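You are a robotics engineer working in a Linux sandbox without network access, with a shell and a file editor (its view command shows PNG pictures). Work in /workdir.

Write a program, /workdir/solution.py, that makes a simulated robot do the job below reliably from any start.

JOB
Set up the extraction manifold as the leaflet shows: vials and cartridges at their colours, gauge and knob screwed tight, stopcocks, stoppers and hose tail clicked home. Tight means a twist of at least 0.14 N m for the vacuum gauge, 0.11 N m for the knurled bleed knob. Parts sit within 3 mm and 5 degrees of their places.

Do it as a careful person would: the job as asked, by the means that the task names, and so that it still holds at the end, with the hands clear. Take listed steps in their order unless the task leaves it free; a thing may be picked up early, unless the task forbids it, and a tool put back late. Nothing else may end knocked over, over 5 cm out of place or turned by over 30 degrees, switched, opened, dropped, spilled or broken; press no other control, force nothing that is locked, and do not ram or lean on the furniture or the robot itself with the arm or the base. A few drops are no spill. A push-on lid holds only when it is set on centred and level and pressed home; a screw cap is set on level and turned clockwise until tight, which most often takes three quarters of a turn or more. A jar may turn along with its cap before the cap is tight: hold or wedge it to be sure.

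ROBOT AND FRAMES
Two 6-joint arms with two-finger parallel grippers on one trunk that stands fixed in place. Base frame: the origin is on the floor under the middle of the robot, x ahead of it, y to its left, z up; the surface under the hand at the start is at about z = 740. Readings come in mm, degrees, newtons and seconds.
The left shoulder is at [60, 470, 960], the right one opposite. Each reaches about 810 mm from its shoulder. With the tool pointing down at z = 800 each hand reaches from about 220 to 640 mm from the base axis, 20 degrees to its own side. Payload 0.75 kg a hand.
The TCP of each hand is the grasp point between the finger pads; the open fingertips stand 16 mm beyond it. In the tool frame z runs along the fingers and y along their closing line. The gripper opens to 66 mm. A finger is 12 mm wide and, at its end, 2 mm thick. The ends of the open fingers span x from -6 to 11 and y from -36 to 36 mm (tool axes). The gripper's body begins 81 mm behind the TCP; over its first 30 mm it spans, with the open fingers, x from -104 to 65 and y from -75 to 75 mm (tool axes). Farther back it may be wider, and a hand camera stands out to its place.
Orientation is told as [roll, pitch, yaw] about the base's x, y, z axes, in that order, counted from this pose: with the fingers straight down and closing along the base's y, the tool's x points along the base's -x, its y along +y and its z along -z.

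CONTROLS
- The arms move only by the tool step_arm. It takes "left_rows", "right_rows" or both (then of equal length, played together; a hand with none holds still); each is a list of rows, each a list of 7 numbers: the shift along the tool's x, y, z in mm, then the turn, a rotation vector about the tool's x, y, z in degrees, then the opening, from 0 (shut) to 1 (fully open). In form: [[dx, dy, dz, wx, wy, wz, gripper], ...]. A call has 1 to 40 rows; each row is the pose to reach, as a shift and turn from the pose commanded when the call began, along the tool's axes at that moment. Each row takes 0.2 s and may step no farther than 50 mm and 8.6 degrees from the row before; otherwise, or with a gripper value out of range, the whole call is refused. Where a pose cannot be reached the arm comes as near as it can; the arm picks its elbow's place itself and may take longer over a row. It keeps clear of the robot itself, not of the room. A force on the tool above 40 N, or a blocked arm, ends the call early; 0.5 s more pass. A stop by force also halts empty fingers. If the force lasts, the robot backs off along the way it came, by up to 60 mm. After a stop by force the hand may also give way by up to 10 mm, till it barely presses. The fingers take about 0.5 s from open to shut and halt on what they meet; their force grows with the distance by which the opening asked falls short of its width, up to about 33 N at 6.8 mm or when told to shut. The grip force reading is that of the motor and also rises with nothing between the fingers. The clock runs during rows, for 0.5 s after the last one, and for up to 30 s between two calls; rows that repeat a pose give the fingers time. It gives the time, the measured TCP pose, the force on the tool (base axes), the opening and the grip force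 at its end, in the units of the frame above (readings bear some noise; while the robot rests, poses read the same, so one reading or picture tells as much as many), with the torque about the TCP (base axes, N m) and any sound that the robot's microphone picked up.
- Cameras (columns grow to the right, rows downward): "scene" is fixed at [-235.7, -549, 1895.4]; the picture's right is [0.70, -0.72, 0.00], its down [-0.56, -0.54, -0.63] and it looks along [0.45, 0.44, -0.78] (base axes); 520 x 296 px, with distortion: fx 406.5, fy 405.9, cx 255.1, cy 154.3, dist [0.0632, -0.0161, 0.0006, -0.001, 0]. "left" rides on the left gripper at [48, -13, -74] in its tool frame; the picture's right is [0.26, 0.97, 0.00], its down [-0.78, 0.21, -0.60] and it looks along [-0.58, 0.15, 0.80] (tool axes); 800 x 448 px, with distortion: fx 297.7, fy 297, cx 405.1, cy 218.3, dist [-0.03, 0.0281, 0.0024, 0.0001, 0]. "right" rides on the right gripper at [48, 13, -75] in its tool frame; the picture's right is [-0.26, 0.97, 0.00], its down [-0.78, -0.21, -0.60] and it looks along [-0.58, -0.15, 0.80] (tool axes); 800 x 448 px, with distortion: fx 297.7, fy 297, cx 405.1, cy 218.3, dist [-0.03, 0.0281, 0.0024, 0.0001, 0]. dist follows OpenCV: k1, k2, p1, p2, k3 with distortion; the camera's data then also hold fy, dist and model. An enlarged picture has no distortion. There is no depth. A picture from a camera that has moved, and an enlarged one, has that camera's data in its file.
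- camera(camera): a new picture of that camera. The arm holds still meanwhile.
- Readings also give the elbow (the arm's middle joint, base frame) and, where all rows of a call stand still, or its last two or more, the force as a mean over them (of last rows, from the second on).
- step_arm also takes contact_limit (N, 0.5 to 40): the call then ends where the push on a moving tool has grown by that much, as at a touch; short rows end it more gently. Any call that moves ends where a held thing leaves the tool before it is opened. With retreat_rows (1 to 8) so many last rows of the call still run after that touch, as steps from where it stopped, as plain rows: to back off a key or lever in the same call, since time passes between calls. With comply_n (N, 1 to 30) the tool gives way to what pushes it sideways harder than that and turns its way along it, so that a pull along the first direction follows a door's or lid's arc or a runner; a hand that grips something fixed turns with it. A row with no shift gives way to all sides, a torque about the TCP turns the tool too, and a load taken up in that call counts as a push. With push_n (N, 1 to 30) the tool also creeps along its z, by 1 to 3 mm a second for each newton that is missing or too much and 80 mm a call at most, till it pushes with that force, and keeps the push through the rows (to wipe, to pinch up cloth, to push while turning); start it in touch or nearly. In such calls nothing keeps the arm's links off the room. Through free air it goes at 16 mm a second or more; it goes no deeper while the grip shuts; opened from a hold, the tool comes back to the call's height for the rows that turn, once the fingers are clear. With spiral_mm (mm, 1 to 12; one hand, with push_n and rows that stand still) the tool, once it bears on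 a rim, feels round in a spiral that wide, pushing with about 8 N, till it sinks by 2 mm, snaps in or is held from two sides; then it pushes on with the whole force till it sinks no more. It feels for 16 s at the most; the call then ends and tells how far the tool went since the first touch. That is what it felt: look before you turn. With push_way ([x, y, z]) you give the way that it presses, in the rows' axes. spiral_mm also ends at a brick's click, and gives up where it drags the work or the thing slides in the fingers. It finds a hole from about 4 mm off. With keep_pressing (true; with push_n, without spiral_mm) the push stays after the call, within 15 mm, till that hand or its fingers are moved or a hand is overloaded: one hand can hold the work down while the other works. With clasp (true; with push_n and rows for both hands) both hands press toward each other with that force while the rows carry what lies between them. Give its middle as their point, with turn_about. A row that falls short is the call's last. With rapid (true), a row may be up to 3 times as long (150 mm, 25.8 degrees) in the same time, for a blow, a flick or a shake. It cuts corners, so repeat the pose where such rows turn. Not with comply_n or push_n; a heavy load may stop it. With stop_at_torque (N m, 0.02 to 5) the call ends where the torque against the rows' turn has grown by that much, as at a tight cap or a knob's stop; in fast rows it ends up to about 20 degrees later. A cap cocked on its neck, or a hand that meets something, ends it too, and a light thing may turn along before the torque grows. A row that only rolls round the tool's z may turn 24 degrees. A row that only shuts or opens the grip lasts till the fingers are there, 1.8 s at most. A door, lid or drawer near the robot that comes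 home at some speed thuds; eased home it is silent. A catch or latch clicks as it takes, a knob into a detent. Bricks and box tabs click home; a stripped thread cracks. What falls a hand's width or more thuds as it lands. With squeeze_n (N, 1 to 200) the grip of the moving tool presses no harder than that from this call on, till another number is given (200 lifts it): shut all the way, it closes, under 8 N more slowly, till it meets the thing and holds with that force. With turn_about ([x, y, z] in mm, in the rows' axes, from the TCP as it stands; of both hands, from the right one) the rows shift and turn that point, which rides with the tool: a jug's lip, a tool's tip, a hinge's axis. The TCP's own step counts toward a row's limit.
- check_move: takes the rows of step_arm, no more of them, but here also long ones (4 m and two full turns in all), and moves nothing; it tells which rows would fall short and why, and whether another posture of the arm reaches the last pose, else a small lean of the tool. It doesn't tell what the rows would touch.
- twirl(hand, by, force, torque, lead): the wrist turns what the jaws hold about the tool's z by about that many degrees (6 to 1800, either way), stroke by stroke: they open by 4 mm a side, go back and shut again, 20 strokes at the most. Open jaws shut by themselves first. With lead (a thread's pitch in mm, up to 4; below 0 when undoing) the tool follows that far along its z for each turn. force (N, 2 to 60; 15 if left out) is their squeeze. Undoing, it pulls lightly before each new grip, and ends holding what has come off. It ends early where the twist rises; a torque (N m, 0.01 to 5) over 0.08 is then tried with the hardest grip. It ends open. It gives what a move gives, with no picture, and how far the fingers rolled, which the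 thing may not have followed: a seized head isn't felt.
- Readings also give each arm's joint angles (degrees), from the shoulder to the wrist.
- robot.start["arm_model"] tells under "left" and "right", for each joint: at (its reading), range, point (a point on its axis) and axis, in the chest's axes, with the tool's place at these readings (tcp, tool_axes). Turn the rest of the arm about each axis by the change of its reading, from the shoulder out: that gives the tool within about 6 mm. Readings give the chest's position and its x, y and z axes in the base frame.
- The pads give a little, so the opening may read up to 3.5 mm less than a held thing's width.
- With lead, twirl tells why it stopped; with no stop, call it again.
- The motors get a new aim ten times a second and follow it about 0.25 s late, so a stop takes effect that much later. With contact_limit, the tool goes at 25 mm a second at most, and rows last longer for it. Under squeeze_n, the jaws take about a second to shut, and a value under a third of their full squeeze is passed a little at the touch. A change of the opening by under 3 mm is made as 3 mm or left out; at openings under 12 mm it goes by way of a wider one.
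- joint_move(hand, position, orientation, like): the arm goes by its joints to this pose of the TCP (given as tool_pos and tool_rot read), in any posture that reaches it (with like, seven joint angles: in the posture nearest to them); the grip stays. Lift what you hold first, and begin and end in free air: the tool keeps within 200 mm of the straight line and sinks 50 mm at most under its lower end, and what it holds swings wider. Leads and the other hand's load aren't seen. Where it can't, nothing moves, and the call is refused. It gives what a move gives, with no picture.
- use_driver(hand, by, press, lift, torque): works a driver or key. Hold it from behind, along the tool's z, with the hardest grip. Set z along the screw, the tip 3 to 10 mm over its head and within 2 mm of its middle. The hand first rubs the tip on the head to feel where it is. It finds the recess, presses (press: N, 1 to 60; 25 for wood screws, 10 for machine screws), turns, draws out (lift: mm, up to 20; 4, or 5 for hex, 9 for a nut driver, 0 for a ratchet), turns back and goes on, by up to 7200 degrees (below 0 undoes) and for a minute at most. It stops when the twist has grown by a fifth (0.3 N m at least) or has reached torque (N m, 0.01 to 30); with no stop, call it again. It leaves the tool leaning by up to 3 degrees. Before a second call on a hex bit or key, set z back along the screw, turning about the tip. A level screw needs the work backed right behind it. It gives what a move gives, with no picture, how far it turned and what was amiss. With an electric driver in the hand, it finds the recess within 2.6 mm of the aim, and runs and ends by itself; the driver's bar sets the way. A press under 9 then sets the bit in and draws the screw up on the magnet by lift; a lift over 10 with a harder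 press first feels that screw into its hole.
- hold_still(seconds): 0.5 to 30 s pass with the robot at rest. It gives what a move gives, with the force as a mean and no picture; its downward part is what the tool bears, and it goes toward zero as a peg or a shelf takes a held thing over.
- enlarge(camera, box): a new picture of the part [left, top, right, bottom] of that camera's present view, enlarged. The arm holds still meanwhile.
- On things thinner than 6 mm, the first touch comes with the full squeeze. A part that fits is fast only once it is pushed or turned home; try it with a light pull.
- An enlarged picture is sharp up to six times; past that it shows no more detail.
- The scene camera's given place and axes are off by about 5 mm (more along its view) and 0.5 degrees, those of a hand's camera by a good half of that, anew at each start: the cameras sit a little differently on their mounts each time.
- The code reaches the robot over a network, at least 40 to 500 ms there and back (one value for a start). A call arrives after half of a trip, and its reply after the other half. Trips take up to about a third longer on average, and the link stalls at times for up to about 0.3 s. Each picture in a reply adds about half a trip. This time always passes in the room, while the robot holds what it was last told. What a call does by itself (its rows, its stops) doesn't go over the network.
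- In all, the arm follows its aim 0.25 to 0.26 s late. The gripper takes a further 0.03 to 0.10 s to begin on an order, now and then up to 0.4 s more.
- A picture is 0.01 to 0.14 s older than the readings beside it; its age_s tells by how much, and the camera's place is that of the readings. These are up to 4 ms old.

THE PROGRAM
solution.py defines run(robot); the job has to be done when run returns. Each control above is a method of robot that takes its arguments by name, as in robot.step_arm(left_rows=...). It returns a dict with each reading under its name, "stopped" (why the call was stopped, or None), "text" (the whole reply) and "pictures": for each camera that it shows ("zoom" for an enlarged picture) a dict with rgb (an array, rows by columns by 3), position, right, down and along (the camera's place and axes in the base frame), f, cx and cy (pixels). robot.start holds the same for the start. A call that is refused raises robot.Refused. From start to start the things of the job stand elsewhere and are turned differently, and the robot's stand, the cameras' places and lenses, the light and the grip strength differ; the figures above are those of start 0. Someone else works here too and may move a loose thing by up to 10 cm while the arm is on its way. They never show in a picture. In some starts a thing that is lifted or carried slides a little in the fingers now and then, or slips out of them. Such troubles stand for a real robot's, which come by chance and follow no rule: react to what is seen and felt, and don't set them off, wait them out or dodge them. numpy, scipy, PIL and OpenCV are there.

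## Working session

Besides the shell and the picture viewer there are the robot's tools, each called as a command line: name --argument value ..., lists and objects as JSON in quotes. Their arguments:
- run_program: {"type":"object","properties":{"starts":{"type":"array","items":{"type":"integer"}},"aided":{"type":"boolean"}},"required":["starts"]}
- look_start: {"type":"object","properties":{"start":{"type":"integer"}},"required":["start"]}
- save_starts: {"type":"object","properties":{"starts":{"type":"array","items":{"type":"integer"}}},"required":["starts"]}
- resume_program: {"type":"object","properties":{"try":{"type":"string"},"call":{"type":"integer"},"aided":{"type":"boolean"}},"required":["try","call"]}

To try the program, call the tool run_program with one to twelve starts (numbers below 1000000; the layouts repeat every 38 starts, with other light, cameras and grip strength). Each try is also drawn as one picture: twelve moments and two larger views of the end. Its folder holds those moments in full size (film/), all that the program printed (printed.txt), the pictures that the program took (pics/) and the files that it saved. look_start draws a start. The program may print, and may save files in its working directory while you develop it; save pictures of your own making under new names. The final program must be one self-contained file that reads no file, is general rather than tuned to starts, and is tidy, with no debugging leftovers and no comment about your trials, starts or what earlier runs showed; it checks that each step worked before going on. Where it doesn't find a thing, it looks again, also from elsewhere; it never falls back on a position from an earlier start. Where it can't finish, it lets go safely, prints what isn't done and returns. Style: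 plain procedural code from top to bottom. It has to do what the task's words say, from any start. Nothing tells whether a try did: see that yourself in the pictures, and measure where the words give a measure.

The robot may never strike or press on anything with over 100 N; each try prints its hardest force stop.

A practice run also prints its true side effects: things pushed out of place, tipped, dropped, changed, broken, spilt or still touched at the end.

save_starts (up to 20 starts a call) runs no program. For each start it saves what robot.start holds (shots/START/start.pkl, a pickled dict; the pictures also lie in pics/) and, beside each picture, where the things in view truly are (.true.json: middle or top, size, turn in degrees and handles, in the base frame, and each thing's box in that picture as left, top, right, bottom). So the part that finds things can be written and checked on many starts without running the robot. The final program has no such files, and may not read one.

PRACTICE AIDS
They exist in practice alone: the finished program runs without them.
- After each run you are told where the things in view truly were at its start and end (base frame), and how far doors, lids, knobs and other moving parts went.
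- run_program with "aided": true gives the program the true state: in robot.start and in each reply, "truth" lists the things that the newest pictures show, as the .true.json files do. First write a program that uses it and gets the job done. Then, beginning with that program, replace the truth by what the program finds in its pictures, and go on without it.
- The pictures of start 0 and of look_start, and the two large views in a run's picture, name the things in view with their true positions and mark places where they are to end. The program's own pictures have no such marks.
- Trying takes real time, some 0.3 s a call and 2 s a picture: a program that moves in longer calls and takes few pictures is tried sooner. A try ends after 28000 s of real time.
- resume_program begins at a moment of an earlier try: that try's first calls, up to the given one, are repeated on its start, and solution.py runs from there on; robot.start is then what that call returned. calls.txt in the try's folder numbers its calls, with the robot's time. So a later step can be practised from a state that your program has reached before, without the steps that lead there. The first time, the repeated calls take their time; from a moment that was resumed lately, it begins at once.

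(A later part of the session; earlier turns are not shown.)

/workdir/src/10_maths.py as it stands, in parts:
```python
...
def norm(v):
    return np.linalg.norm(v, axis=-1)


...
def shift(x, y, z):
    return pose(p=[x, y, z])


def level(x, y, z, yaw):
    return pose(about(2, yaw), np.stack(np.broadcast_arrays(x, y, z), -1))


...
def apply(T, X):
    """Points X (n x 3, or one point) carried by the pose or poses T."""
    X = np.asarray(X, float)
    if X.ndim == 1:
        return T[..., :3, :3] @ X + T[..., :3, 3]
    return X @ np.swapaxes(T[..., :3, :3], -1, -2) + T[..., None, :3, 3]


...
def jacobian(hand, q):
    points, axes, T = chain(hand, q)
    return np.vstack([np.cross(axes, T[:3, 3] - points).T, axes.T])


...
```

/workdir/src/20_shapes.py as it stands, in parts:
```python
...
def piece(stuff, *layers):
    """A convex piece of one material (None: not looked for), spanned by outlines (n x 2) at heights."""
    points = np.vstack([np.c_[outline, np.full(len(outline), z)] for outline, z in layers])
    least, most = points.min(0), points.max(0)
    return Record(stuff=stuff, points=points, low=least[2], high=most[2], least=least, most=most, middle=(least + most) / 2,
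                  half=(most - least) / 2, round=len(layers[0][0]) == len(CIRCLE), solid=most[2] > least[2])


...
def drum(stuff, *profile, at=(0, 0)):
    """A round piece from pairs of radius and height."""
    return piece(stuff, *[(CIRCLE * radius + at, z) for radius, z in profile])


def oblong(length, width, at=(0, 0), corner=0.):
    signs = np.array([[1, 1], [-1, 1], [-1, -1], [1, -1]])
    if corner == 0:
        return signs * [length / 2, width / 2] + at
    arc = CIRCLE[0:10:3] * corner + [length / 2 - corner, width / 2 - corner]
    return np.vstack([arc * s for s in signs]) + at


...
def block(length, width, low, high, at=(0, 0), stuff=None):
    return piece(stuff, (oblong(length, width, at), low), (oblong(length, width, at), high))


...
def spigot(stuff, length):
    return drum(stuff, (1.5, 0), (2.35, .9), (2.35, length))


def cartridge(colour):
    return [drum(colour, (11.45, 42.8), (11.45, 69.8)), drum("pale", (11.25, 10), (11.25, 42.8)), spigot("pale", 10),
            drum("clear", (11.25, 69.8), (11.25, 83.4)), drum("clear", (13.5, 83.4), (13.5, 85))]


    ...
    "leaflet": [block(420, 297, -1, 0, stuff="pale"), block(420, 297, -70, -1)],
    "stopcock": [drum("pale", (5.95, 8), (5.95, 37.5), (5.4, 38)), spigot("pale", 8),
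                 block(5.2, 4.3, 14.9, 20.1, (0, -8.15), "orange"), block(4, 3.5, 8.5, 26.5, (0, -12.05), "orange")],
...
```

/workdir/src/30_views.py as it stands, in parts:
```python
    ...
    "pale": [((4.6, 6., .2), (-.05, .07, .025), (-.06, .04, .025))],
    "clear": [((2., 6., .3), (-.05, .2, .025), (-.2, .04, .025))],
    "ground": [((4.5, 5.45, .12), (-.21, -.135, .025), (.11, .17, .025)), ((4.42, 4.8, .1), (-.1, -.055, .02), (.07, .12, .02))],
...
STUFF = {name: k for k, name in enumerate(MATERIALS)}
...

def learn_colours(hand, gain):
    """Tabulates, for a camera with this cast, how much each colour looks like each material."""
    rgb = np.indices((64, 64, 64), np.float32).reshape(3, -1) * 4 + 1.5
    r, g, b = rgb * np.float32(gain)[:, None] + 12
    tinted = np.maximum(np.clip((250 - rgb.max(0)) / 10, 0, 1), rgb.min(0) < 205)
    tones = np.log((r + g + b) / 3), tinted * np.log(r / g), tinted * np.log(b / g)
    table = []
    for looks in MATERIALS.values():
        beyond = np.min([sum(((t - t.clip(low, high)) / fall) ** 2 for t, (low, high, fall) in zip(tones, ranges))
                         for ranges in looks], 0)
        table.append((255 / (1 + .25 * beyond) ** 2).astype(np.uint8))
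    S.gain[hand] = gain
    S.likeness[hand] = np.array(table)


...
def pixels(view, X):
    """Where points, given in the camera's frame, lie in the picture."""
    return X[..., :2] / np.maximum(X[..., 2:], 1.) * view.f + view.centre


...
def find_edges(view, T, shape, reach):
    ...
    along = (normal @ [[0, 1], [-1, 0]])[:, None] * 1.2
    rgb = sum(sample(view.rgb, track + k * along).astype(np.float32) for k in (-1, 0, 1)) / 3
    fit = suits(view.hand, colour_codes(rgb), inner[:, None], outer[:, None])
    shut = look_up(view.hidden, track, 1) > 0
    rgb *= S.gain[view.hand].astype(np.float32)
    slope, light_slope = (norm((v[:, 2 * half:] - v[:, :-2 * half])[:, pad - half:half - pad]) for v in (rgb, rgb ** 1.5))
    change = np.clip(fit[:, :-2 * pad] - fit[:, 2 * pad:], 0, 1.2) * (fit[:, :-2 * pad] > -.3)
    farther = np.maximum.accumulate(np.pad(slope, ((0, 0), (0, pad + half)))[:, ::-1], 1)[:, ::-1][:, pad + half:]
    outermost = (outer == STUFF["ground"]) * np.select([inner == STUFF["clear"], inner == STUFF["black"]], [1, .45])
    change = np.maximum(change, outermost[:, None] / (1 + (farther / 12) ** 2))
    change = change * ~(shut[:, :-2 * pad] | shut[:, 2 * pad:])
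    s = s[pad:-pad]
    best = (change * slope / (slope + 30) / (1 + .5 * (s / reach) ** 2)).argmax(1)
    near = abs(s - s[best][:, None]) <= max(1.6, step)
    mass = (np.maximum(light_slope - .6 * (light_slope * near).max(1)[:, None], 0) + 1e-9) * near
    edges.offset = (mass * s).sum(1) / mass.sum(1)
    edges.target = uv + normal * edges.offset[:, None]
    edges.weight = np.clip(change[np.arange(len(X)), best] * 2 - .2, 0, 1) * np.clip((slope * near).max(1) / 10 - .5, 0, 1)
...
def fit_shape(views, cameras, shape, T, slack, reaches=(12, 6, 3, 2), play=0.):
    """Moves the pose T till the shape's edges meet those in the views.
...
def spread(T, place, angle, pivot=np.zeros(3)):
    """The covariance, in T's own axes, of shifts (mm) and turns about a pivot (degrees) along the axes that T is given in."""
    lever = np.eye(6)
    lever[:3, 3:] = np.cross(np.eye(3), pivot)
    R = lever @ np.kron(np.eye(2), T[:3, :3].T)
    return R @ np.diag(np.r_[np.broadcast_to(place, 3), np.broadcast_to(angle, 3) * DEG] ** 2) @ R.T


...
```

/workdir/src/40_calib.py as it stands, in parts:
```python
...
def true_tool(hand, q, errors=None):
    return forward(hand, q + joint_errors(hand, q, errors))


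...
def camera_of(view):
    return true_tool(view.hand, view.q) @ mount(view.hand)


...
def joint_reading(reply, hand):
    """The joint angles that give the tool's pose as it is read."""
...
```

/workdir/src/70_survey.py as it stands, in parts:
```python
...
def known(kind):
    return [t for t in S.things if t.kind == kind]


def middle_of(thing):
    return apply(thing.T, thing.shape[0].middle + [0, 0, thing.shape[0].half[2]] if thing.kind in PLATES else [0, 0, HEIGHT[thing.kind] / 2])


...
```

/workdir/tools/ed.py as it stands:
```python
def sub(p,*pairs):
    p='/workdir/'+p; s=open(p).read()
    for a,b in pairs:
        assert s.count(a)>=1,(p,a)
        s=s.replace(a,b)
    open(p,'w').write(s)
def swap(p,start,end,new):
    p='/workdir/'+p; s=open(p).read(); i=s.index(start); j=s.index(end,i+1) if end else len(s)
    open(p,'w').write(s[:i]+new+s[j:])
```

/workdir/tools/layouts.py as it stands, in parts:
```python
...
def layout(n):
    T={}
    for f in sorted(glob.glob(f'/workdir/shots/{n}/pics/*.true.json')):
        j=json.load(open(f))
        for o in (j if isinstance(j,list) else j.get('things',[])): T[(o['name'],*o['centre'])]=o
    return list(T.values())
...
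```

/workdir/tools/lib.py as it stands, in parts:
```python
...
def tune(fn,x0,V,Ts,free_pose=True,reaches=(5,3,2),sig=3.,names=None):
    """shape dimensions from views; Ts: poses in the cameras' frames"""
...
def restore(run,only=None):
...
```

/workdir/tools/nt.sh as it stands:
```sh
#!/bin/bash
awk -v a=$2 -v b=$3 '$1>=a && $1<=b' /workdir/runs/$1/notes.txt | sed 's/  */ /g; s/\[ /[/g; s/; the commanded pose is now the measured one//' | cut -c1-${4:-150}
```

View /workdir/v/m.png

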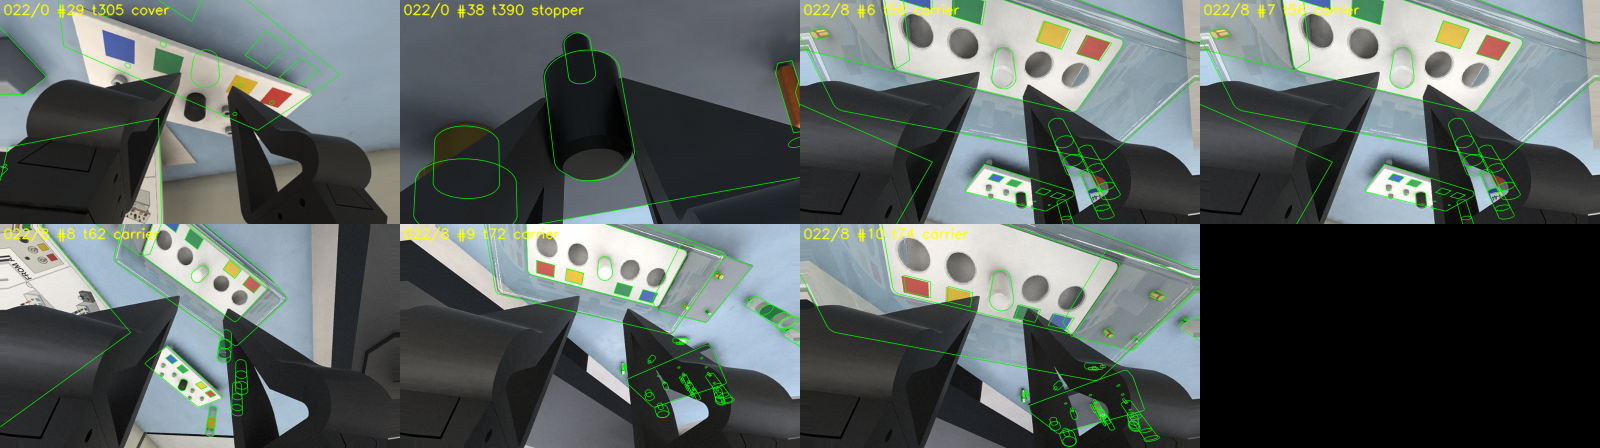

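```bash
cd /workdir; cat tools/layouts.py; python - <<'E'
import sys; sys.path.insert(0,'/workdir/tools')
from lib import *
from layouts import layout
for n in range(38):
    o=next(o for o in layout(n) if 'chamber' in o['name']); c=np.array(o['centre']); T=level(*c[:2],740,o['yaw']*DEG)@shift(-54,0,0)
    d=lambda p:[int(norm((apply(T,[*p,0])-SHOULDER[h])[:2])) for h in HANDS]
    print(n,c[:2].round().astype(int),round(o['yaw']),*[f'{k[:2]}{min(d(p))}{"lr"[int(np.argmin(d(p)))]}' for k,p in STUDS.items()],'ports',[min(d(p)) for p in PORTS.values()])
E
```

```text
import sys; sys.path.insert(0,'/workdir/tools')
from lib import *
def layout(n):
    T={}
    for f in sorted(glob.glob(f'/workdir/shots/{n}/pics/*.true.json')):
        j=json.load(open(f))
        for o in (j if isinstance(j,list) else j.get('things',[])): T[(o['name'],*o['centre'])]=o
    return list(T.values())
if __name__=='__main__':
    print(layout(0)[0])
    for n in range(38):
        L=layout(n); c=[o for o in L if 'chamber' in o['name']][0]
        T=level(*c['centre'][:2],740,c['yaw']*DEG if 'yaw' in c else c['turn']*DEG)@shift(-54,0,0)
        s=f"{n:2d} {T[0,3]:.0f},{T[1,3]:4.0f} yaw {yaw_of(T)/DEG:4.0f} "
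        for k,p in [*STUDS.items(),('p-',(-84,0)),('p+',(84,0))]:
            X=apply(T,[*p,0]); s+=f" {k[:2]} "+'/'.join(f"{norm((X-SHOULDER[h])[:2]):.0f}" for h in HANDS)
        for k in('carrier','cover'):
            for o in L:
                if k in o['name']: s+=f" {k[:2]} {norm((np.array(o['centre'])-SHOULDER['left'])[:2]):.0f}"
        s+=' | '+' '.join(o['name'].split()[-1][:5]+str(o['tilt']) for o in L if o['tilt']>10)
        print(s)
0 [436 187] 65 ga433l kn492l ho495l ports [517, 498, 473, 465]
1 [346 165] -83 ga539l kn494l ho536l ports [317, 346, 406, 442]
2 [484  82] -112 ga585r kn583r ho538r ports [542, 548, 569, 585]
3 [492  68] -90 ga617r kn587r ho554r ports [506, 530, 580, 610]
4 [455 171] 97 ga393l kn454l ho431l ports [599, 564, 505, 475]
5 [464  98] -118 ga577r kn557l ho540r ports [531, 533, 545, 557]
6 [451  72] 153 ga452l kn445l ho401l ports [690, 647, 571, 529]
7 [466 190] 81 ga425l kn488l ho480l ports [566, 540, 499, 480]
8 [415 192] -54 ga580l kn549l ho594l ports [320, 361, 437, 479]
9 [461 196] -90 ga586l kn531l ho565l ports [423, 439, 477, 503]
10 [402 251] -157 ga377l kn326l ho312l ports [497, 465, 414, 389]
11 [380 199] 2 ga505l kn523l ho560l ports [330, 355, 409, 441]
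12 [406 148] -41 ga598l kn582l ho628l ports [334, 378, 458, 502]
13 [482 265] -91 ga557l kn498l ho527l ports [429, 437, 463, 482]
14 [334 300] -125 ga366l kn303l ho320l ports [357, 340, 323, 322]
15 [417 129] 6 ga565l kn591l ho625l ports [417, 438, 484, 513]
16 [391 131] -167 ga449l kn397l ho383l ports [558, 528, 481, 458]
17 [482 269] -92 ga553l kn494l ho522l ports [431, 438, 462, 480]
18 [435 104] 62 ga475l kn536l ho534l ports [548, 557, 528, 516]
19 [440 160] -50 ga619l kn593l ho638l ports [355, 398, 476, 519]
20 [470  70] -1 ga654l kn675l ho711l ports [481, 508, 562, 594]
21 [552 135] -80 ga707l kn655l ho661r ports [508, 533, 585, 616]
22 [394 248] 146 ga275l kn294l ho249l ports [539, 495, 415, 371]
23 [424 258] -162 ga375l kn330l ho309l ports [523, 488, 430, 401]
24 [479  91] -90 ga623r kn595r ho561r ports [483, 506, 555, 585]
25 [409 256] 4 ga505l kn517l ho557l ports [307, 337, 398, 434]
26 [479 268] -127 ga485l kn424l ho428l ports [510, 492, 468, 460]
27 [423  57] 112 ga421l kn462l ho422l ports [575, 593, 563, 521]
28 [405 216] 142 ga302l kn322l ho277l ports [566, 522, 442, 398]
29 [481 174] -89 ga617l kn562l ho597l ports [447, 465, 506, 532]
30 [542 192] -82 ga661l kn606l ho641l ports [483, 504, 547, 575]
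31 [360 144] -89 ga559l kn511l ho533r ports [352, 377, 432, 465]
32 [469 236] -98 ga554l kn494l ho522l ports [439, 444, 466, 483]
33 [414 142] 128 ga353l kn383l ho340l ports [619, 575, 496, 453]
34 [377  64] -89 ga536r kn512r ho475r ports [413, 443, 503, 539]
35 [441 262] 90 ga362l kn424l ho416l ports [514, 486, 440, 420]
36 [400 185] -25 ga561l kn556l ho601l ports [312, 353, 430, 472]
37 [450 209] 152 ga348l kn358l ho312l ports [606, 562, 483, 439]
```

```bash
cd /workdir; tools/nt.sh 022_start21 284 490 120 | grep -v -e sink -e ' off ' -e arrive | head -50; tools/nt.sh 022_start7 180 1090 | grep -e ' stroke' | awk '{printf "%s:%d/%d%s tz%s f%s,%s,%s d%s,%s,%s\n",$1,$3,$4,($5=="STOP"?"S":""),$8,$9,$10,$11,$12,$13,$14}' | tr -d '[]' | sed 's/,,/,/g' | paste - - 
```

```text
302 refit knob 0.71 0.71 150 [-0.68 -0.66 0.42] [0.57 -0. 0.83] [-0. 0.01 1. 788.77]
302 stroke knob right 15.24 60.00 40
306 refit knob 0.65 0.65 152 [-0.19 0.37 0.59] [-0.8 0.11 -0.52] [-0. -0.01 1. 788.79]
318 stroke 60.04 0.00 None [0.03, 0.12, -0.05] [6.1, 4.4, -0.5] [1.78 -1.24 1.32]
319 refit knob 0.43 0.43 191 [-1.26 -0.45 0.39] [-0.24 1.37 1.6 ] [-0.02 -0. 1. 788.38]
319 !! the knob is no longer on its stud
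332 inspect knob [544. 16. 800.] [(None, 0.94), ('upright', 0.35), ('lying', 0.35)]
332 seen knob None 0.94 [544. 16. 802.] 3
332 stroke knob right 16.20 60.00 40
341 refit knob 0.63 0.63 150 [0.45 0.96 0.61] [-0.56 0.1 1.57] [-0. -0.01 1. 788.6 ]
354 stroke 59.91 60.04 None [0.42, -0.24, 0.26] [-1.5, -7.5, -1.4] [1.29 -1.36 -0.05]
355 refit knob 0.48 0.48 191 [-1.71 -0.83 0.45] [-0.45 1.5 0.78] [-0.03 -0.01 1. 788.23]
365 stroke 59.73 119.94 None [0.13, -0.27, 0.14] [-0.4, -3.6, -4.9] [0.76 -1.35 -0.54]
366 refit knob 0.45 0.45 189 [-0.43 -0.13 0.47] [-0.97 1.45 2.87] [-0.03 -0.02 1. 788.04]
366 !! the knob is no longer on its stud
378 inspect knob [542. 15. 800.] [(None, 0.95), ('lying', 0.35), ('upright', 0.32)]
378 seen knob None 0.95 [543. 16. 801.] 1
378 stroke knob right 18.25 60.00 40
387 refit knob 0.64 0.64 150 [0.33 0.47 0.49] [-0.11 -0.29 0.6 ] [0.01 -0. 1. 788.06]
398 stroke 59.95 179.68 None [-0.1, 0.04, -0.04] [2.4, 0.9, 0.2] [1.53 -1.59 -0.26]
400 refit knob 0.44 0.44 194 [-1.15 -0.74 0.52] [-0.79 1.27 0.88] [-0.02 -0.01 1. 787.88]
400 !! the knob is no longer on its stud
412 inspect knob [543. 16. 799.] [(None, 0.95), ('leaning', 0.36), ('upright', 0.34)]
412 seen knob None 0.95 [543. 16. 801.] 2
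412 stroke knob right 19.76 45.00 40
422 refit knob 0.66 0.66 150 [0.19 0.6 0.46] [-0.92 0.01 -1.71] [0. -0.02 1. 787.82]
431 stroke 45.04 239.62 None [-0.04, 0.11, 0.0] [2.1, 0.8, -0.3] [1.38 -1.39 1.35]
432 refit knob 0.42 0.42 195 [-1.49 -0.47 0.43] [-0.37 0.5 1.58] [-0.01 -0.01 1. 787.64]
432 !! the knob is no longer on its stud
444 inspect knob [543. 16. 799.] [(None, 0.93), ('upright', 0.45), ('lying', 0.29)]
444 seen knob None 0.93 [543. 16. 801.] 1
444 plan knob right tilt -40 height 15.50 grip 2.07 take 3.86 total 7.71 direct 7.71 False
459 refit knob 0.79 0.79 139 [0.57 -0.14 0.06] [-0.14 -1.04 2.67] [0. 0. 1. 788.66]
470 closed 24.50 of 25.80 32.80
473 grip knob 6 0.60 137 [-1.36 0.51 1.58] [-0.97 -0.36 0.93]
473 turn 2.38
476 grip knob 6 0.64 139 [0.41 0.12 0.07] [-1.36 0.67 1.55]
476 plate chamber 0.47 153 [2.41 3.38 -0.36 -0.14 0.04 -1.02] sd [2.55 0.19 31.16 0.12]
476 plate chamber 0.50 130 [2.87 2.57 -0.76 -0.24 0.12 -0.05] sd [2.52 0.71 30.56 0.28]
476 !! the chamber is not where it was
481 turn 1.00
483 >> 250 step_arm stopped in row 5 (right hand): the force on the tool passed its limit at 40 N (the readings are from
483 !! the right arm was stopped on its way: stopped in row 5 (right hand): the force on the tool passed its limit at 40
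487 turn 0.94
490 >> 254 step_arm stopped in row 8 (right hand): the held thing left the tool
490 !! the right arm was stopped on its way: stopped in row 8 (right hand): the held thing left the tool
490 !!!! GIVEN UP the right arm was stopped on its way: stopped in row 8 (right hand): the held thing left the tool
180:0/0 tz f, d,	211:104/0 tz-0.08 f13.7,-3.8,0.3 d0.08,0.31,-0.09
224:105/104 tz-0.07 f4.3,-2.1,-0.7 d-1.29,-0.97,-0.13	238:104/210 tz0.01 f1.7,-1.5,-1.8 d-0.9,-0.59,-1.1
254:105/314 tz-0.11 f2.9,-1.9,0.0 d-1.2,-1.21,0.6	267:104/420 tz0.06 f-11.6,2.1,0.5 d-1.49,-1.02,0.55
280:104/525 tz0.04 f-2.8,-0.6,0.5 d-0.56,-0.41,0.11	298:105/629 tz0.09 f-12.0,1.2,-6.1 d-0.04,-0.27,-0.72
313:105/735 tz0.1 f-13.8,2.3,0.2 d-1.48,-1.05,-0.45	326:104/840 tz0.05 f-0.4,-1.7,0.2 d-1.25,-1.06,0.32
343:105/945 tz-0.03 f6.5,-1.4,0.4 d-0.88,-0.89,0.77	356:105/1050 tz-0.03 f14.1,-4.1,1.3 d-0.99,-0.74,0.53
370:105/1155 tz0.04 f-1.0,-1.4,-5.9 d-1.72,-0.57,-1.27	385:105/1260 tz0.0 f7.2,-2.2,0.2 d-0.16,-0.38,0.25
403:105/1365 tz-0.03 f14.2,-3.8,-0.4 d0.14,-0.22,-0.18	416:105/1470 tz-0.09 f5.6,-2.8,-2.1 d-2.08,-0.56,0.02
432:104/1576 tz0.01 f7.5,-1.6,1.4 d-0.33,-1.,1.04	446:105/1680 tz0.11 f-11.9,2.5,0.1 d-1.31,-0.61,0.51
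459:104/1786 tz0.06 f-1.4,0.0,-3.6 d-1.21,-0.83,-0.38	473:104/1890 tz0.22 f-16.2,2.5,-5.7 d-0.21,-0.47,-0.06
487:105/1995 tz0.12 f-19.8,3.8,-1.1 d-0.65,-0.67,0.21	504:104/2100 tz0.33 f-14.2,2.5,-1.8 d1.39,0.35,0.73
518:44/2204S tz-0.44 f10.2,0.0,4.8 d-0.76,0.91,-0.16	534:48/2249S tz-0.22 f6.5,-0.4,2.1 d0.31,1.1,0.29
561:104/2297 tz0.2 f0.5,-1.9,0.3 d0.93,0.33,0.85	578:93/2401S tz-0.37 f9.7,-1.0,3.0 d2.45,1.71,0.42
600:104/2495 tz0.16 f8.2,-2.5,-1.9 d0.61,-0.01,0.67	620:104/2599 tz0.29 f-1.6,-0.3,-4.1 d1.18,0.29,0.75
634:44/2703S tz-0.39 f9.6,-1.2,4.8 d-0.05,1.71,-0.2	658:104/2748 tz0.33 f-4.3,0.5,-3.6 d1.52,-0.17,0.66
676:92/2852S tz-0.41 f14.7,-2.2,5.0 d2.21,2.01,0.17	691:27/2944S tz-0.3 f8.9,-1.6,4.7 d-0.46,-0.51,-0.24
711:103/2972 tz0.38 f-6.1,1.0,1.0 d1.21,0.28,0.75	732:103/3076 tz0.36 f-5.3,0.3,-0.5 d0.7,0.42,0.76
747:67/3180S tz-0.38 f10.0,-0.8,2.7 d0.88,2.48,-0.02	765:44/3247S tz-0.21 f8.3,-1.2,3.4 d-0.32,1.08,0.13
774:1/3292S tz-0.23 f4.5,0.9,5.8 d-0.09,-0.7,-0.09	877:0/0 tz f, d,
897:179/0 tz0.09 f2.3,-2.2,0.5 d0.26,-0.61,-0.41	916:179/179 tz0.04 f-8.6,3.0,-0.5 d-2.14,1.69,-0.73
936:179/359 tz-0.04 f-7.9,2.6,-1.5 d-2.21,1.91,-0.98	956:179/539 tz0.03 f-2.3,-0.7,-0.2 d-1.65,1.45,-0.72
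970:55/719S tz-0.02 f4.2,-1.6,3.8 d-1.27,-1.13,0.28	1001:179/774 tz0.05 f0.3,-0.7,0.1 d-0.15,-0.88,-0.86
1021:75/954S tz-0.04 f3.8,-0.9,4.7 d-1.41,-0.44,0.28	1042:99/1030S tz-0.06 f4.3,-1.7,2.2 d0.35,0.1,-0.61
1062:73/1129S tz-0.04 f-1.3,1.0,-0.9 d-9.41,-21.59,0.16	1073:6/1202S tz0.01 f3.8,-2.7,0.4 d-1.46,0.45,-0.5
1082:1/1208S tz-0.15 f4.3,-1.3,2.1 d-0.25,-0.01,0.17	
```

```bash
cd /workdir; python - <<'E'
import sys; sys.path.insert(0,'tools')
from ed import *
sub('src/30_views.py',('''    "clear": [((2., 6.''','''    "milky": [((3.8, 6., .2), (-.05, .07, .025), (-.06, .04, .025))],
    "clear": [((2., 6.'''),
('''    outermost = (outer == STUFF["ground"]) * np.select([inner == STUFF["clear"], inner == STUFF["black"]], [1, .45])
''','''    outermost = (outer == STUFF["ground"]) * FAINT[inner]
'''),
('''

def learn_colours''','''FAINT = np.array([{"clear": 1, "black": .55, "milky": .55}.get(name, 0) for name in STUFF])  # may be told by contrast alone


def learn_colours'''))
sub('src/20_shapes.py',('drum("pale", (11.25, 10), (11.25, 42.8)), spigot("pale", 10)','drum("milky", (11.25, 10), (11.25, 42.8)), spigot("milky", 10)'),
 ('[drum("pale", (5.95, 8), (5.95, 37.5), (5.4, 38)), spigot("pale", 8),','[drum("milky", (5.95, 8), (5.95, 37.5), (5.4, 38)), spigot("milky", 8),'))
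E
rm -f v/m.png; python tools/refits.py stopcock hand 022_start{8,14,1,5,12}
```

```text
40 0.667
```

View /workdir/v/m.png

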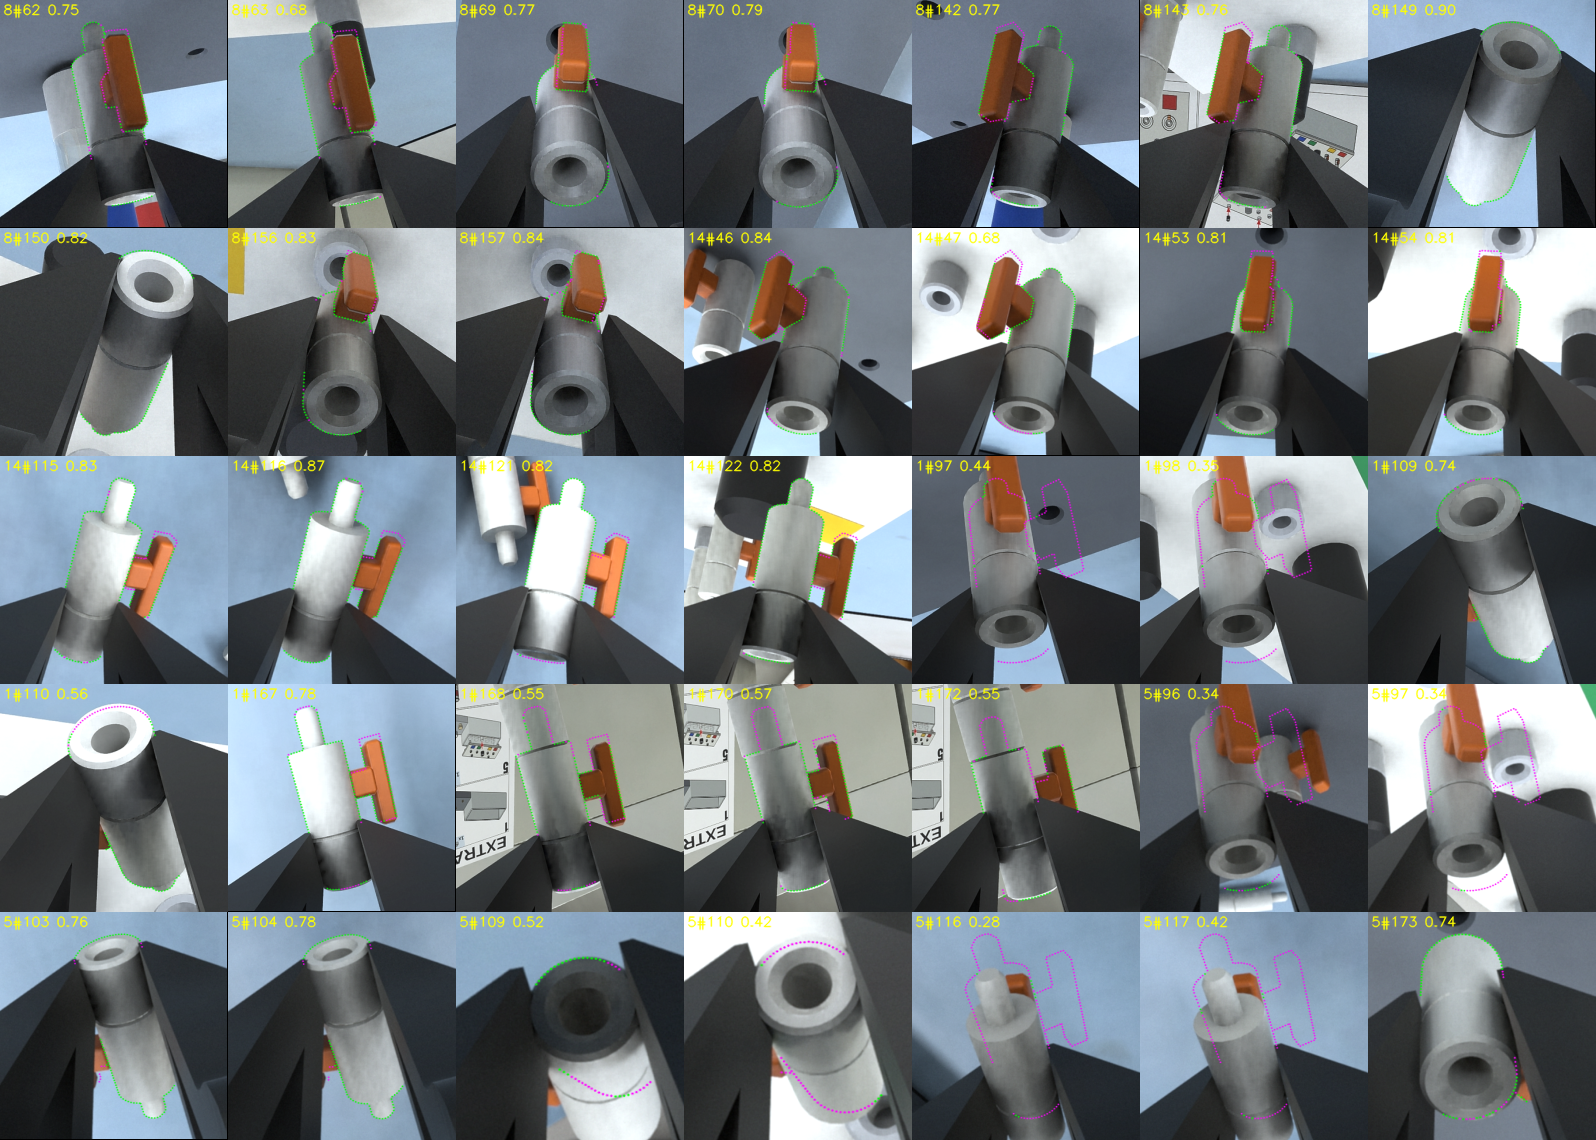

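```bash
cd /workdir; cat > tools/t_cock.py <<'E'
import sys; sys.path.insert(0,'/workdir/tools')
from lib import *
import lib
V_=[];Ts=[]
for run,ns in {'8':[62,69,142,156,61,68,141],'14':[46,53,115,116,121,45,52,114,120],'1':[167,96,166,108],'12':[169,168,94],'3':[54,110,52,53],'5':[102,95]}.items():
    D,V=restore('022_start'+run,ns)
    for n in ns:
        v=V[n]; S.things=[Record(kind=kk,T=T,shape=SHAPES[kk]) for kk,T in v.T.values()]; S.q[v.hand]=v.q
        C=camera_of(v); t=min(known('stopcock'),key=lambda t:norm(pixels(v,apply(inv(C),middle_of(t)))-[400,224])+norm(middle_of(t)-C[:3,3]))
        f=fit_shape([v],[C],t.shape,t.T,spread(t.T,3,5),(20,10,5,3,2))
        if f.share>.7:
            key=f'{run}{v.hand}'; G=S.gain[v.hand]; L=S.likeness[v.hand]; V_.append((v,key,G,L)); Ts.append(inv(C)@f.T)
for v,key,G,L in V_: v.hand=key; S.gain[key]=G; S.likeness[key]=L
def fn(x):
    hw,y0,y1,z0,z1,b,sw,s0,s1,top,ch,sr,sl=x
    inner,outer=oblong(2*hw-2*b,y1-y0-2*b,(0,-(y0+y1)/2)),oblong(2*hw,y1-y0,(0,-(y0+y1)/2))
    return [drum("milky",(5.95,8),(5.95,top-ch),(5.95-ch,top)),drum("milky",(sr-.85,sl),(sr,sl+.9),(sr,8)),block(2*sw,y0-6,s0,s1,(0,-(y0+6)/2),"orange"),
      piece("orange",(inner,z0),(outer,z0+b),(outer,z1-b),(inner,z1))]
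print(len(V_)); x=[2,10.3,13.8,8.8,26.5,.5,2.6,14.9,20.1,38,.5,2.35,0]
for i in range(3): x,Ts=tune(fn,x,[v[0] for v in V_],Ts,reaches=(8,5,3),sig=1.)
E
python tools/t_cock.py
```

```text
27
tuned [ 2.14 10.44 13.69  9.06 26.68  0.63  2.78 14.49 19.78 37.71  0.78  2.38  0.19] +- [0.01 0.01 0.01 0.02 0.02 0.02 0.01 0.02 0.01 0.02 0.02 0.   0.01] res 0.22 4346
tuned [ 2.16 10.44 13.68  9.04 26.7   0.66  2.8  14.45 19.77 37.69  0.79  2.38  0.19] +- [0.01 0.01 0.01 0.02 0.02 0.02 0.01 0.02 0.01 0.02 0.02 0.   0.01] res 0.21 4352
tuned [ 2.16 10.44 13.68  9.04 26.71  0.66  2.8  14.44 19.78 37.7   0.8   2.38  0.19] +- [0.01 0.01 0.01 0.02 0.02 0.02 0.01 0.02 0.01 0.02 0.02 0.   0.01] res 0.21 4354
```

```bash
cd /workdir; tools/nt.sh 022_start7 1040 1090 200; python - <<'E'
import sys; sys.path.insert(0,'/workdir/tools')
from lib import *
D,V=restore('022_start7',[])
for i in range(376,398):
    k,kw,r,_=D['log'][i]
    if 'left_width' in r:
        rows=kw.get('left_rows'); print(i+1,k,len(rows or []),np.array(rows[-1]).round(1) if rows else '',r['time_s'],r['left_tool_pos'],r['left_tool_rot'],r['left_width'],r['left_contact_force'],r['left_torque'][2])
print(D['log'][383][2]['text'][:300])
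E
```

```text
1042 >> 378 step_arm stopped in row 3 (left hand): the torque grew by the amount asked
1042 stroke 99.03 1030.03 STOP [0.05, 0.38, -0.06] [4.3, -1.7, 2.2] [0.35 0.1 -0.61]
1044 refit gauge 0.95 0.95 368 [0.18 0.01 0.91] [0.03 -0.01 -0.65] [0. 0. 1. 779.58]
1062 >> 384 step_arm stopped in row 31 (left hand): the held thing left the tool
1062 stroke 73.15 1129.05 STOP [-0.05, -0.2, -0.04] [-1.3, 1.0, -0.9] [-9.41 -21.59 0.16]
1064 refit gauge 0.94 0.94 354 [5.38 4.7 1.1 ] [-0.05 -0.1 -1.96] [0. -0. 1. 779.77]
1073 >> 390 step_arm stopped in row 4 (left hand): the torque grew by the amount asked
1073 stroke 6.06 1202.21 STOP [0.02, 0.34, 0.01] [3.8, -2.7, 0.4] [-1.46 0.45 -0.5 ]
1076 refit gauge 0.95 0.95 360 [-0.57 -0.32 0.85] [0.08 -0.12 0.05] [0. 0. 1. 779.52]
1082 >> 396 step_arm stopped in row 4 (left hand): the torque grew by the amount asked
1082 stroke 1.38 1208.27 STOP [0.03, 0.38, -0.15] [4.3, -1.3, 2.1] [-0.25 -0.01 0.17]
1088 DONE gauge
377 step_arm 40 [-0.3  0.3  6.7 -0.6 -0.3 97.   0. ] 1039.7 [459.2, 320.4, 819.9] [-0.8, -0.4, 42.8] 42.3 [-6.4, 2.4, 1.9] 0.59
378 step_arm 37 [-0.4 -1.  -7.1  0.4 -0.7 83.   0. ] 1041.8 [459.4, 320.5, 819.8] [-0.7, -0.5, 38.0] 42.4 [4.3, -1.7, 2.2] -0.06
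379 step_arm 1 [0.  0.  0.  0.  0.  0.  0.9] 1043.1 [459.3, 320.1, 819.9] [-0.8, -0.4, 38.2] 58.4 [-3.0, 0.4, 0.3] -0.06
380 joint_move 0  1044.3 [459.4, 320.2, 819.9] [-0.8, -0.4, 38.1] 58.4 [-1.3, 0.8, -2.8] 0.01
382 step_arm 18 [  0.2   0.4  -0.1   0.   -0.3 -98.9   0.9] 1049.7 [459.1, 321.0, 821.1] [-0.6, 0.7, 137.1] 58.4 [4.2, -1.3, -1.0] -0.11
383 step_arm 1 [0. 0. 0. 0. 0. 0. 0.] 1051.5 [458.2, 320.0, 821.3] [-0.5, 0.7, 137.0] 42.3 [-3.6, 1.4, 1.6] 0.04
384 step_arm 40 [-0.9 -0.   6.9 -0.7 -0.3 97.   0. ] 1061.8 [450.2, 299.9, 820.3] [-0.7, 1.6, 63.9] 0.0 [-1.3, 1.0, -0.9] -0.04
385 step_arm 1 [0.  0.  0.  0.  0.  0.  0.9] 1063.2 [450.7, 300.3, 820.2] [-0.7, 1.5, 64.6] 58.5 [4.4, -1.5, 0.8] 0.01
386 joint_move 0  1064.4 [450.5, 300.4, 820.1] [-0.6, 1.4, 64.6] 58.5 [-1.2, 0.5, -2.5] 0.02
388 step_arm 15 [-28.4  -1.9  -0.7   1.3  -1.5 -72.5   0.9] 1069.1 [464.2, 326.0, 819.6] [-0.6, 0.5, 137.3] 58.5 [-4.3, 2.2, -2.5] 0.0
389 step_arm 1 [0. 0. 0. 0. 0. 0. 0.] 1071.0 [463.3, 325.4, 819.8] [-0.4, 0.5, 137.2] 42.1 [-0.6, 0.1, 0.6] -0.02
390 step_arm 29 [  2.1  -0.7  -1.2   0.5   0.1 111.    0. ] 1073.0 [463.4, 325.4, 819.7] [-0.5, 0.5, 131.0] 42.1 [3.8, -2.7, 0.4] 0.01
391 step_arm 1 [0.  0.  0.  0.  0.  0.  0.9] 1074.4 [463.6, 325.5, 819.6] [-0.6, 0.5, 131.4] 58.2 [4.0, -1.9, 1.4] -0.03
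392 joint_move 0  1075.6 [463.4, 325.6, 819.6] [-0.6, 0.5, 131.4] 58.2 [-1.5, 1.2, -2.7] 0.05
394 step_arm 6 [ 1.   0.2 -0.6  0.   0.2 -5.7  0.9] 1078.6 [463.9, 324.8, 820.5] [-0.4, 0.7, 136.7] 58.2 [6.1, -0.6, -1.1] -0.07
395 step_arm 1 [0. 0. 0. 0. 0. 0. 0.] 1080.6 [463.7, 324.7, 820.5] [-0.5, 0.7, 136.9] 42.6 [0.2, -0.1, 0.0] -0.01
396 step_arm 40 [-0.   0.   0.5  0.2  0.  96.9  0. ] 1082.3 [463.9, 324.8, 820.4] [-0.4, 0.8, 135.7] 42.4 [4.3, -1.3, 2.1] -0.15
397 step_arm 1 [0.  0.  0.  0.  0.  0.  0.9] 1083.7 [463.8, 324.3, 820.4] [-0.2, 0.9, 136.3] 58.4 [-2.8, 0.6, -0.5] -0.09
398 joint_move 0  1084.9 [463.9, 324.5, 820.5] [-0.3, 0.8, 136.3] 58.4 [-0.8, 1.5, -2.8] 0.0
time_s: 1061.8
left_tool_pos: [450.2, 299.9, 820.3]
left_tool_rot: [-0.7, 1.6, 63.9]
left_contact_force: [-1.3, 1.0, -0.9]
left_torque: [-0.05, -0.2, -0.04]
left_width: 0.0
left_grasp_force: 23.6
left_joint angles: [22.8, 26.2, 0.0, 101.3, 2.2, 51.9, 85.3]
left_elbow: [231.8, 398.0, 1203.0]
right_to
```

```bash
cd /workdir; python - <<'E'
import sys; sys.path.insert(0,'/workdir/tools')
from lib import *
for run in ('022_start7','022_start21'):
  D,V=restore(run,[]); out=[]
  for i,(k,kw,r,_) in enumerate(D['log']):
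    if 'stop_at_torque' in kw:
        h='left' if 'left_rows' in kw else 'right'; q=joint_reading(r,h); T=true_tool(h,q); v=[v for v in V if v.call<=i][-1]
        P=min([T_[:3,3] for kk,T_ in v.T.values() if kk in THREADS],key=lambda p:norm(p-T[:3,3]))
        F=np.array(r[h+'_contact_force']); tq=np.array(r[h+'_torque']); m=tq+np.cross(T[:3,3]-P,F)/1000
        J=jacobian(h,q); jt=J.T@np.r_[F/1000,tq]
        out.append(f"{r['time_s']:.0f}{'S' if r['stopped'] else ''} n{len(kw[h+'_rows'])} {tq[2]:.2f} {m[2]:.2f} j6 {jt[5]:.2f}")
  print(' | '.join(out))
E
```

```text
211 n19 -0.08 -0.13 j6 -0.01 | 224 n19 -0.07 -0.09 j6 -0.00 | 238 n19 0.01 0.00 j6 -0.03 | 254 n19 -0.11 -0.12 j6 0.09 | 267 n19 0.06 0.08 j6 -0.02 | 280 n19 0.04 0.04 j6 -0.05 | 298 n19 0.09 0.12 j6 0.04 | 313 n19 0.10 0.12 j6 0.09 | 326 n19 0.05 0.05 j6 -0.04 | 343 n19 -0.03 -0.05 j6 0.01 | 356 n19 -0.03 -0.06 j6 -0.03 | 370 n19 0.04 0.04 j6 0.02 | 385 n19 0.00 -0.02 j6 -0.05 | 403 n19 -0.03 -0.07 j6 -0.03 | 416 n19 -0.09 -0.11 j6 0.10 | 432 n19 0.01 -0.01 j6 -0.08 | 446 n19 0.11 0.13 j6 0.04 | 459 n19 0.06 0.06 j6 -0.03 | 473 n19 0.22 0.26 j6 -0.06 | 487 n19 0.12 0.17 j6 0.05 | 504 n31 0.33 0.39 j6 -0.20 | 518S n31 -0.44 -0.50 j6 0.29 | 534S n40 -0.22 -0.25 j6 0.11 | 558 n40 0.53 0.61 j6 -0.39 | 561 n7 0.20 0.19 j6 -0.16 | 578S n31 -0.37 -0.43 j6 0.29 | 598 n40 0.51 0.59 j6 -0.33 | 600 n7 0.16 0.13 j6 -0.19 | 620 n31 0.29 0.29 j6 -0.18 | 634S n31 -0.39 -0.45 j6 0.25 | 656 n40 0.51 0.58 j6 -0.41 | 658 n7 0.33 0.34 j6 -0.19 | 676S n31 -0.41 -0.50 j6 0.31 | 691S n40 -0.30 -0.33 j6 0.14 | 709 n40 0.51 0.58 j6 -0.33 | 711 n7 0.38 0.40 j6 -0.24 | 732 n31 0.36 0.38 j6 -0.25 | 747S n31 -0.38 -0.45 j6 0.26 | 765S n40 -0.21 -0.26 j6 0.09 | 774S n40 -0.23 -0.25 j6 0.12 | 893 n16 0.09 0.09 j6 -0.09 | 897 n13 0.09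 0.09 j6 -0.09 | 912 n16 0.07 0.07 j6 -0.07 | 916 n13 0.04 0.04 j6 -0.04 | 932 n16 0.08 0.09 j6 -0.08 | 936 n13 -0.04 -0.03 j6 0.04 | 952 n16 0.00 -0.00 j6 -0.00 | 956 n13 0.03 0.03 j6 -0.02 | 970S n16 -0.02 -0.01 j6 0.02 | 991 n40 0.02 0.02 j6 -0.01 | 1001 n37 0.05 0.05 j6 -0.05 | 1021S n29 -0.04 -0.03 j6 0.04 | 1040 n40 0.59 0.60 j6 -0.59 | 1042S n37 -0.06 -0.07 j6 0.06 | 1062S n40 -0.04 -0.07 j6 0.05 | 1073S n29 0.01 -0.02 j6 -0.01 | 1082S n40 -0.15 -0.15 j6 0.15
318 n17 -0.05 -0.05 j6 0.08 | 354 n17 0.26 0.29 j6 0.02 | 365 n17 0.14 0.17 j6 -0.08 | 398 n17 -0.04 -0.04 j6 -0.02 | 431 n15 0.00 0.00 j6 -0.00
```

```bash
cd /workdir; ls; wc -l src/*.py tools/*.py; ls runs | tail -20
```

```text
cal1.pkl
pics
runs
shots
solution.py
src
start0
tools
v
    15 src/00_head.py
   177 src/10_maths.py
   158 src/20_shapes.py
   226 src/30_views.py
   103 src/40_calib.py
   200 src/50_find.py
   187 src/60_move.py
   173 src/65_room.py
   246 src/70_survey.py
   157 src/72_parts.py
   181 src/75_grips.py
   335 src/80_handle.py
   219 src/90_job.py
    89 tools/ana.py
    21 tools/cal1.py
    57 tools/cal2.py
    29 tools/collect.py
    50 tools/dev.py
     9 tools/ed.py
    22 tools/exp19.py
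    14 tools/gripsheet.py
    21 tools/layouts.py
    96 tools/lib.py
    52 tools/live.py
    15 tools/mkwarm.py
    53 tools/mock.py
    14 tools/mont.py
    24 tools/recal.py
    25 tools/refits.py
    22 tools/show.py
    20 tools/t_cock.py
    16 tools/t_depth.py
    13 tools/t_leaf.py
    44 tools/t_model.py
    41 tools/t_parts.py
    37 tools/t_plan.py
    41 tools/t_plates.py
    27 tools/t_seek.py
     9 tools/t_stiff.py
    13 tools/t_stiff2.py
    12 tools/t_survey.py
    11 tools/t_vial.py
  3274 total
021_start8
022_start0
022_start1
022_start12
022_start14
022_start21
022_start3
022_start5
022_start7
022_start8
W_start0
W_start1
W_start12
W_start14
W_start21
W_start3
W_start30
W_start5
W_start7
W_start8
```

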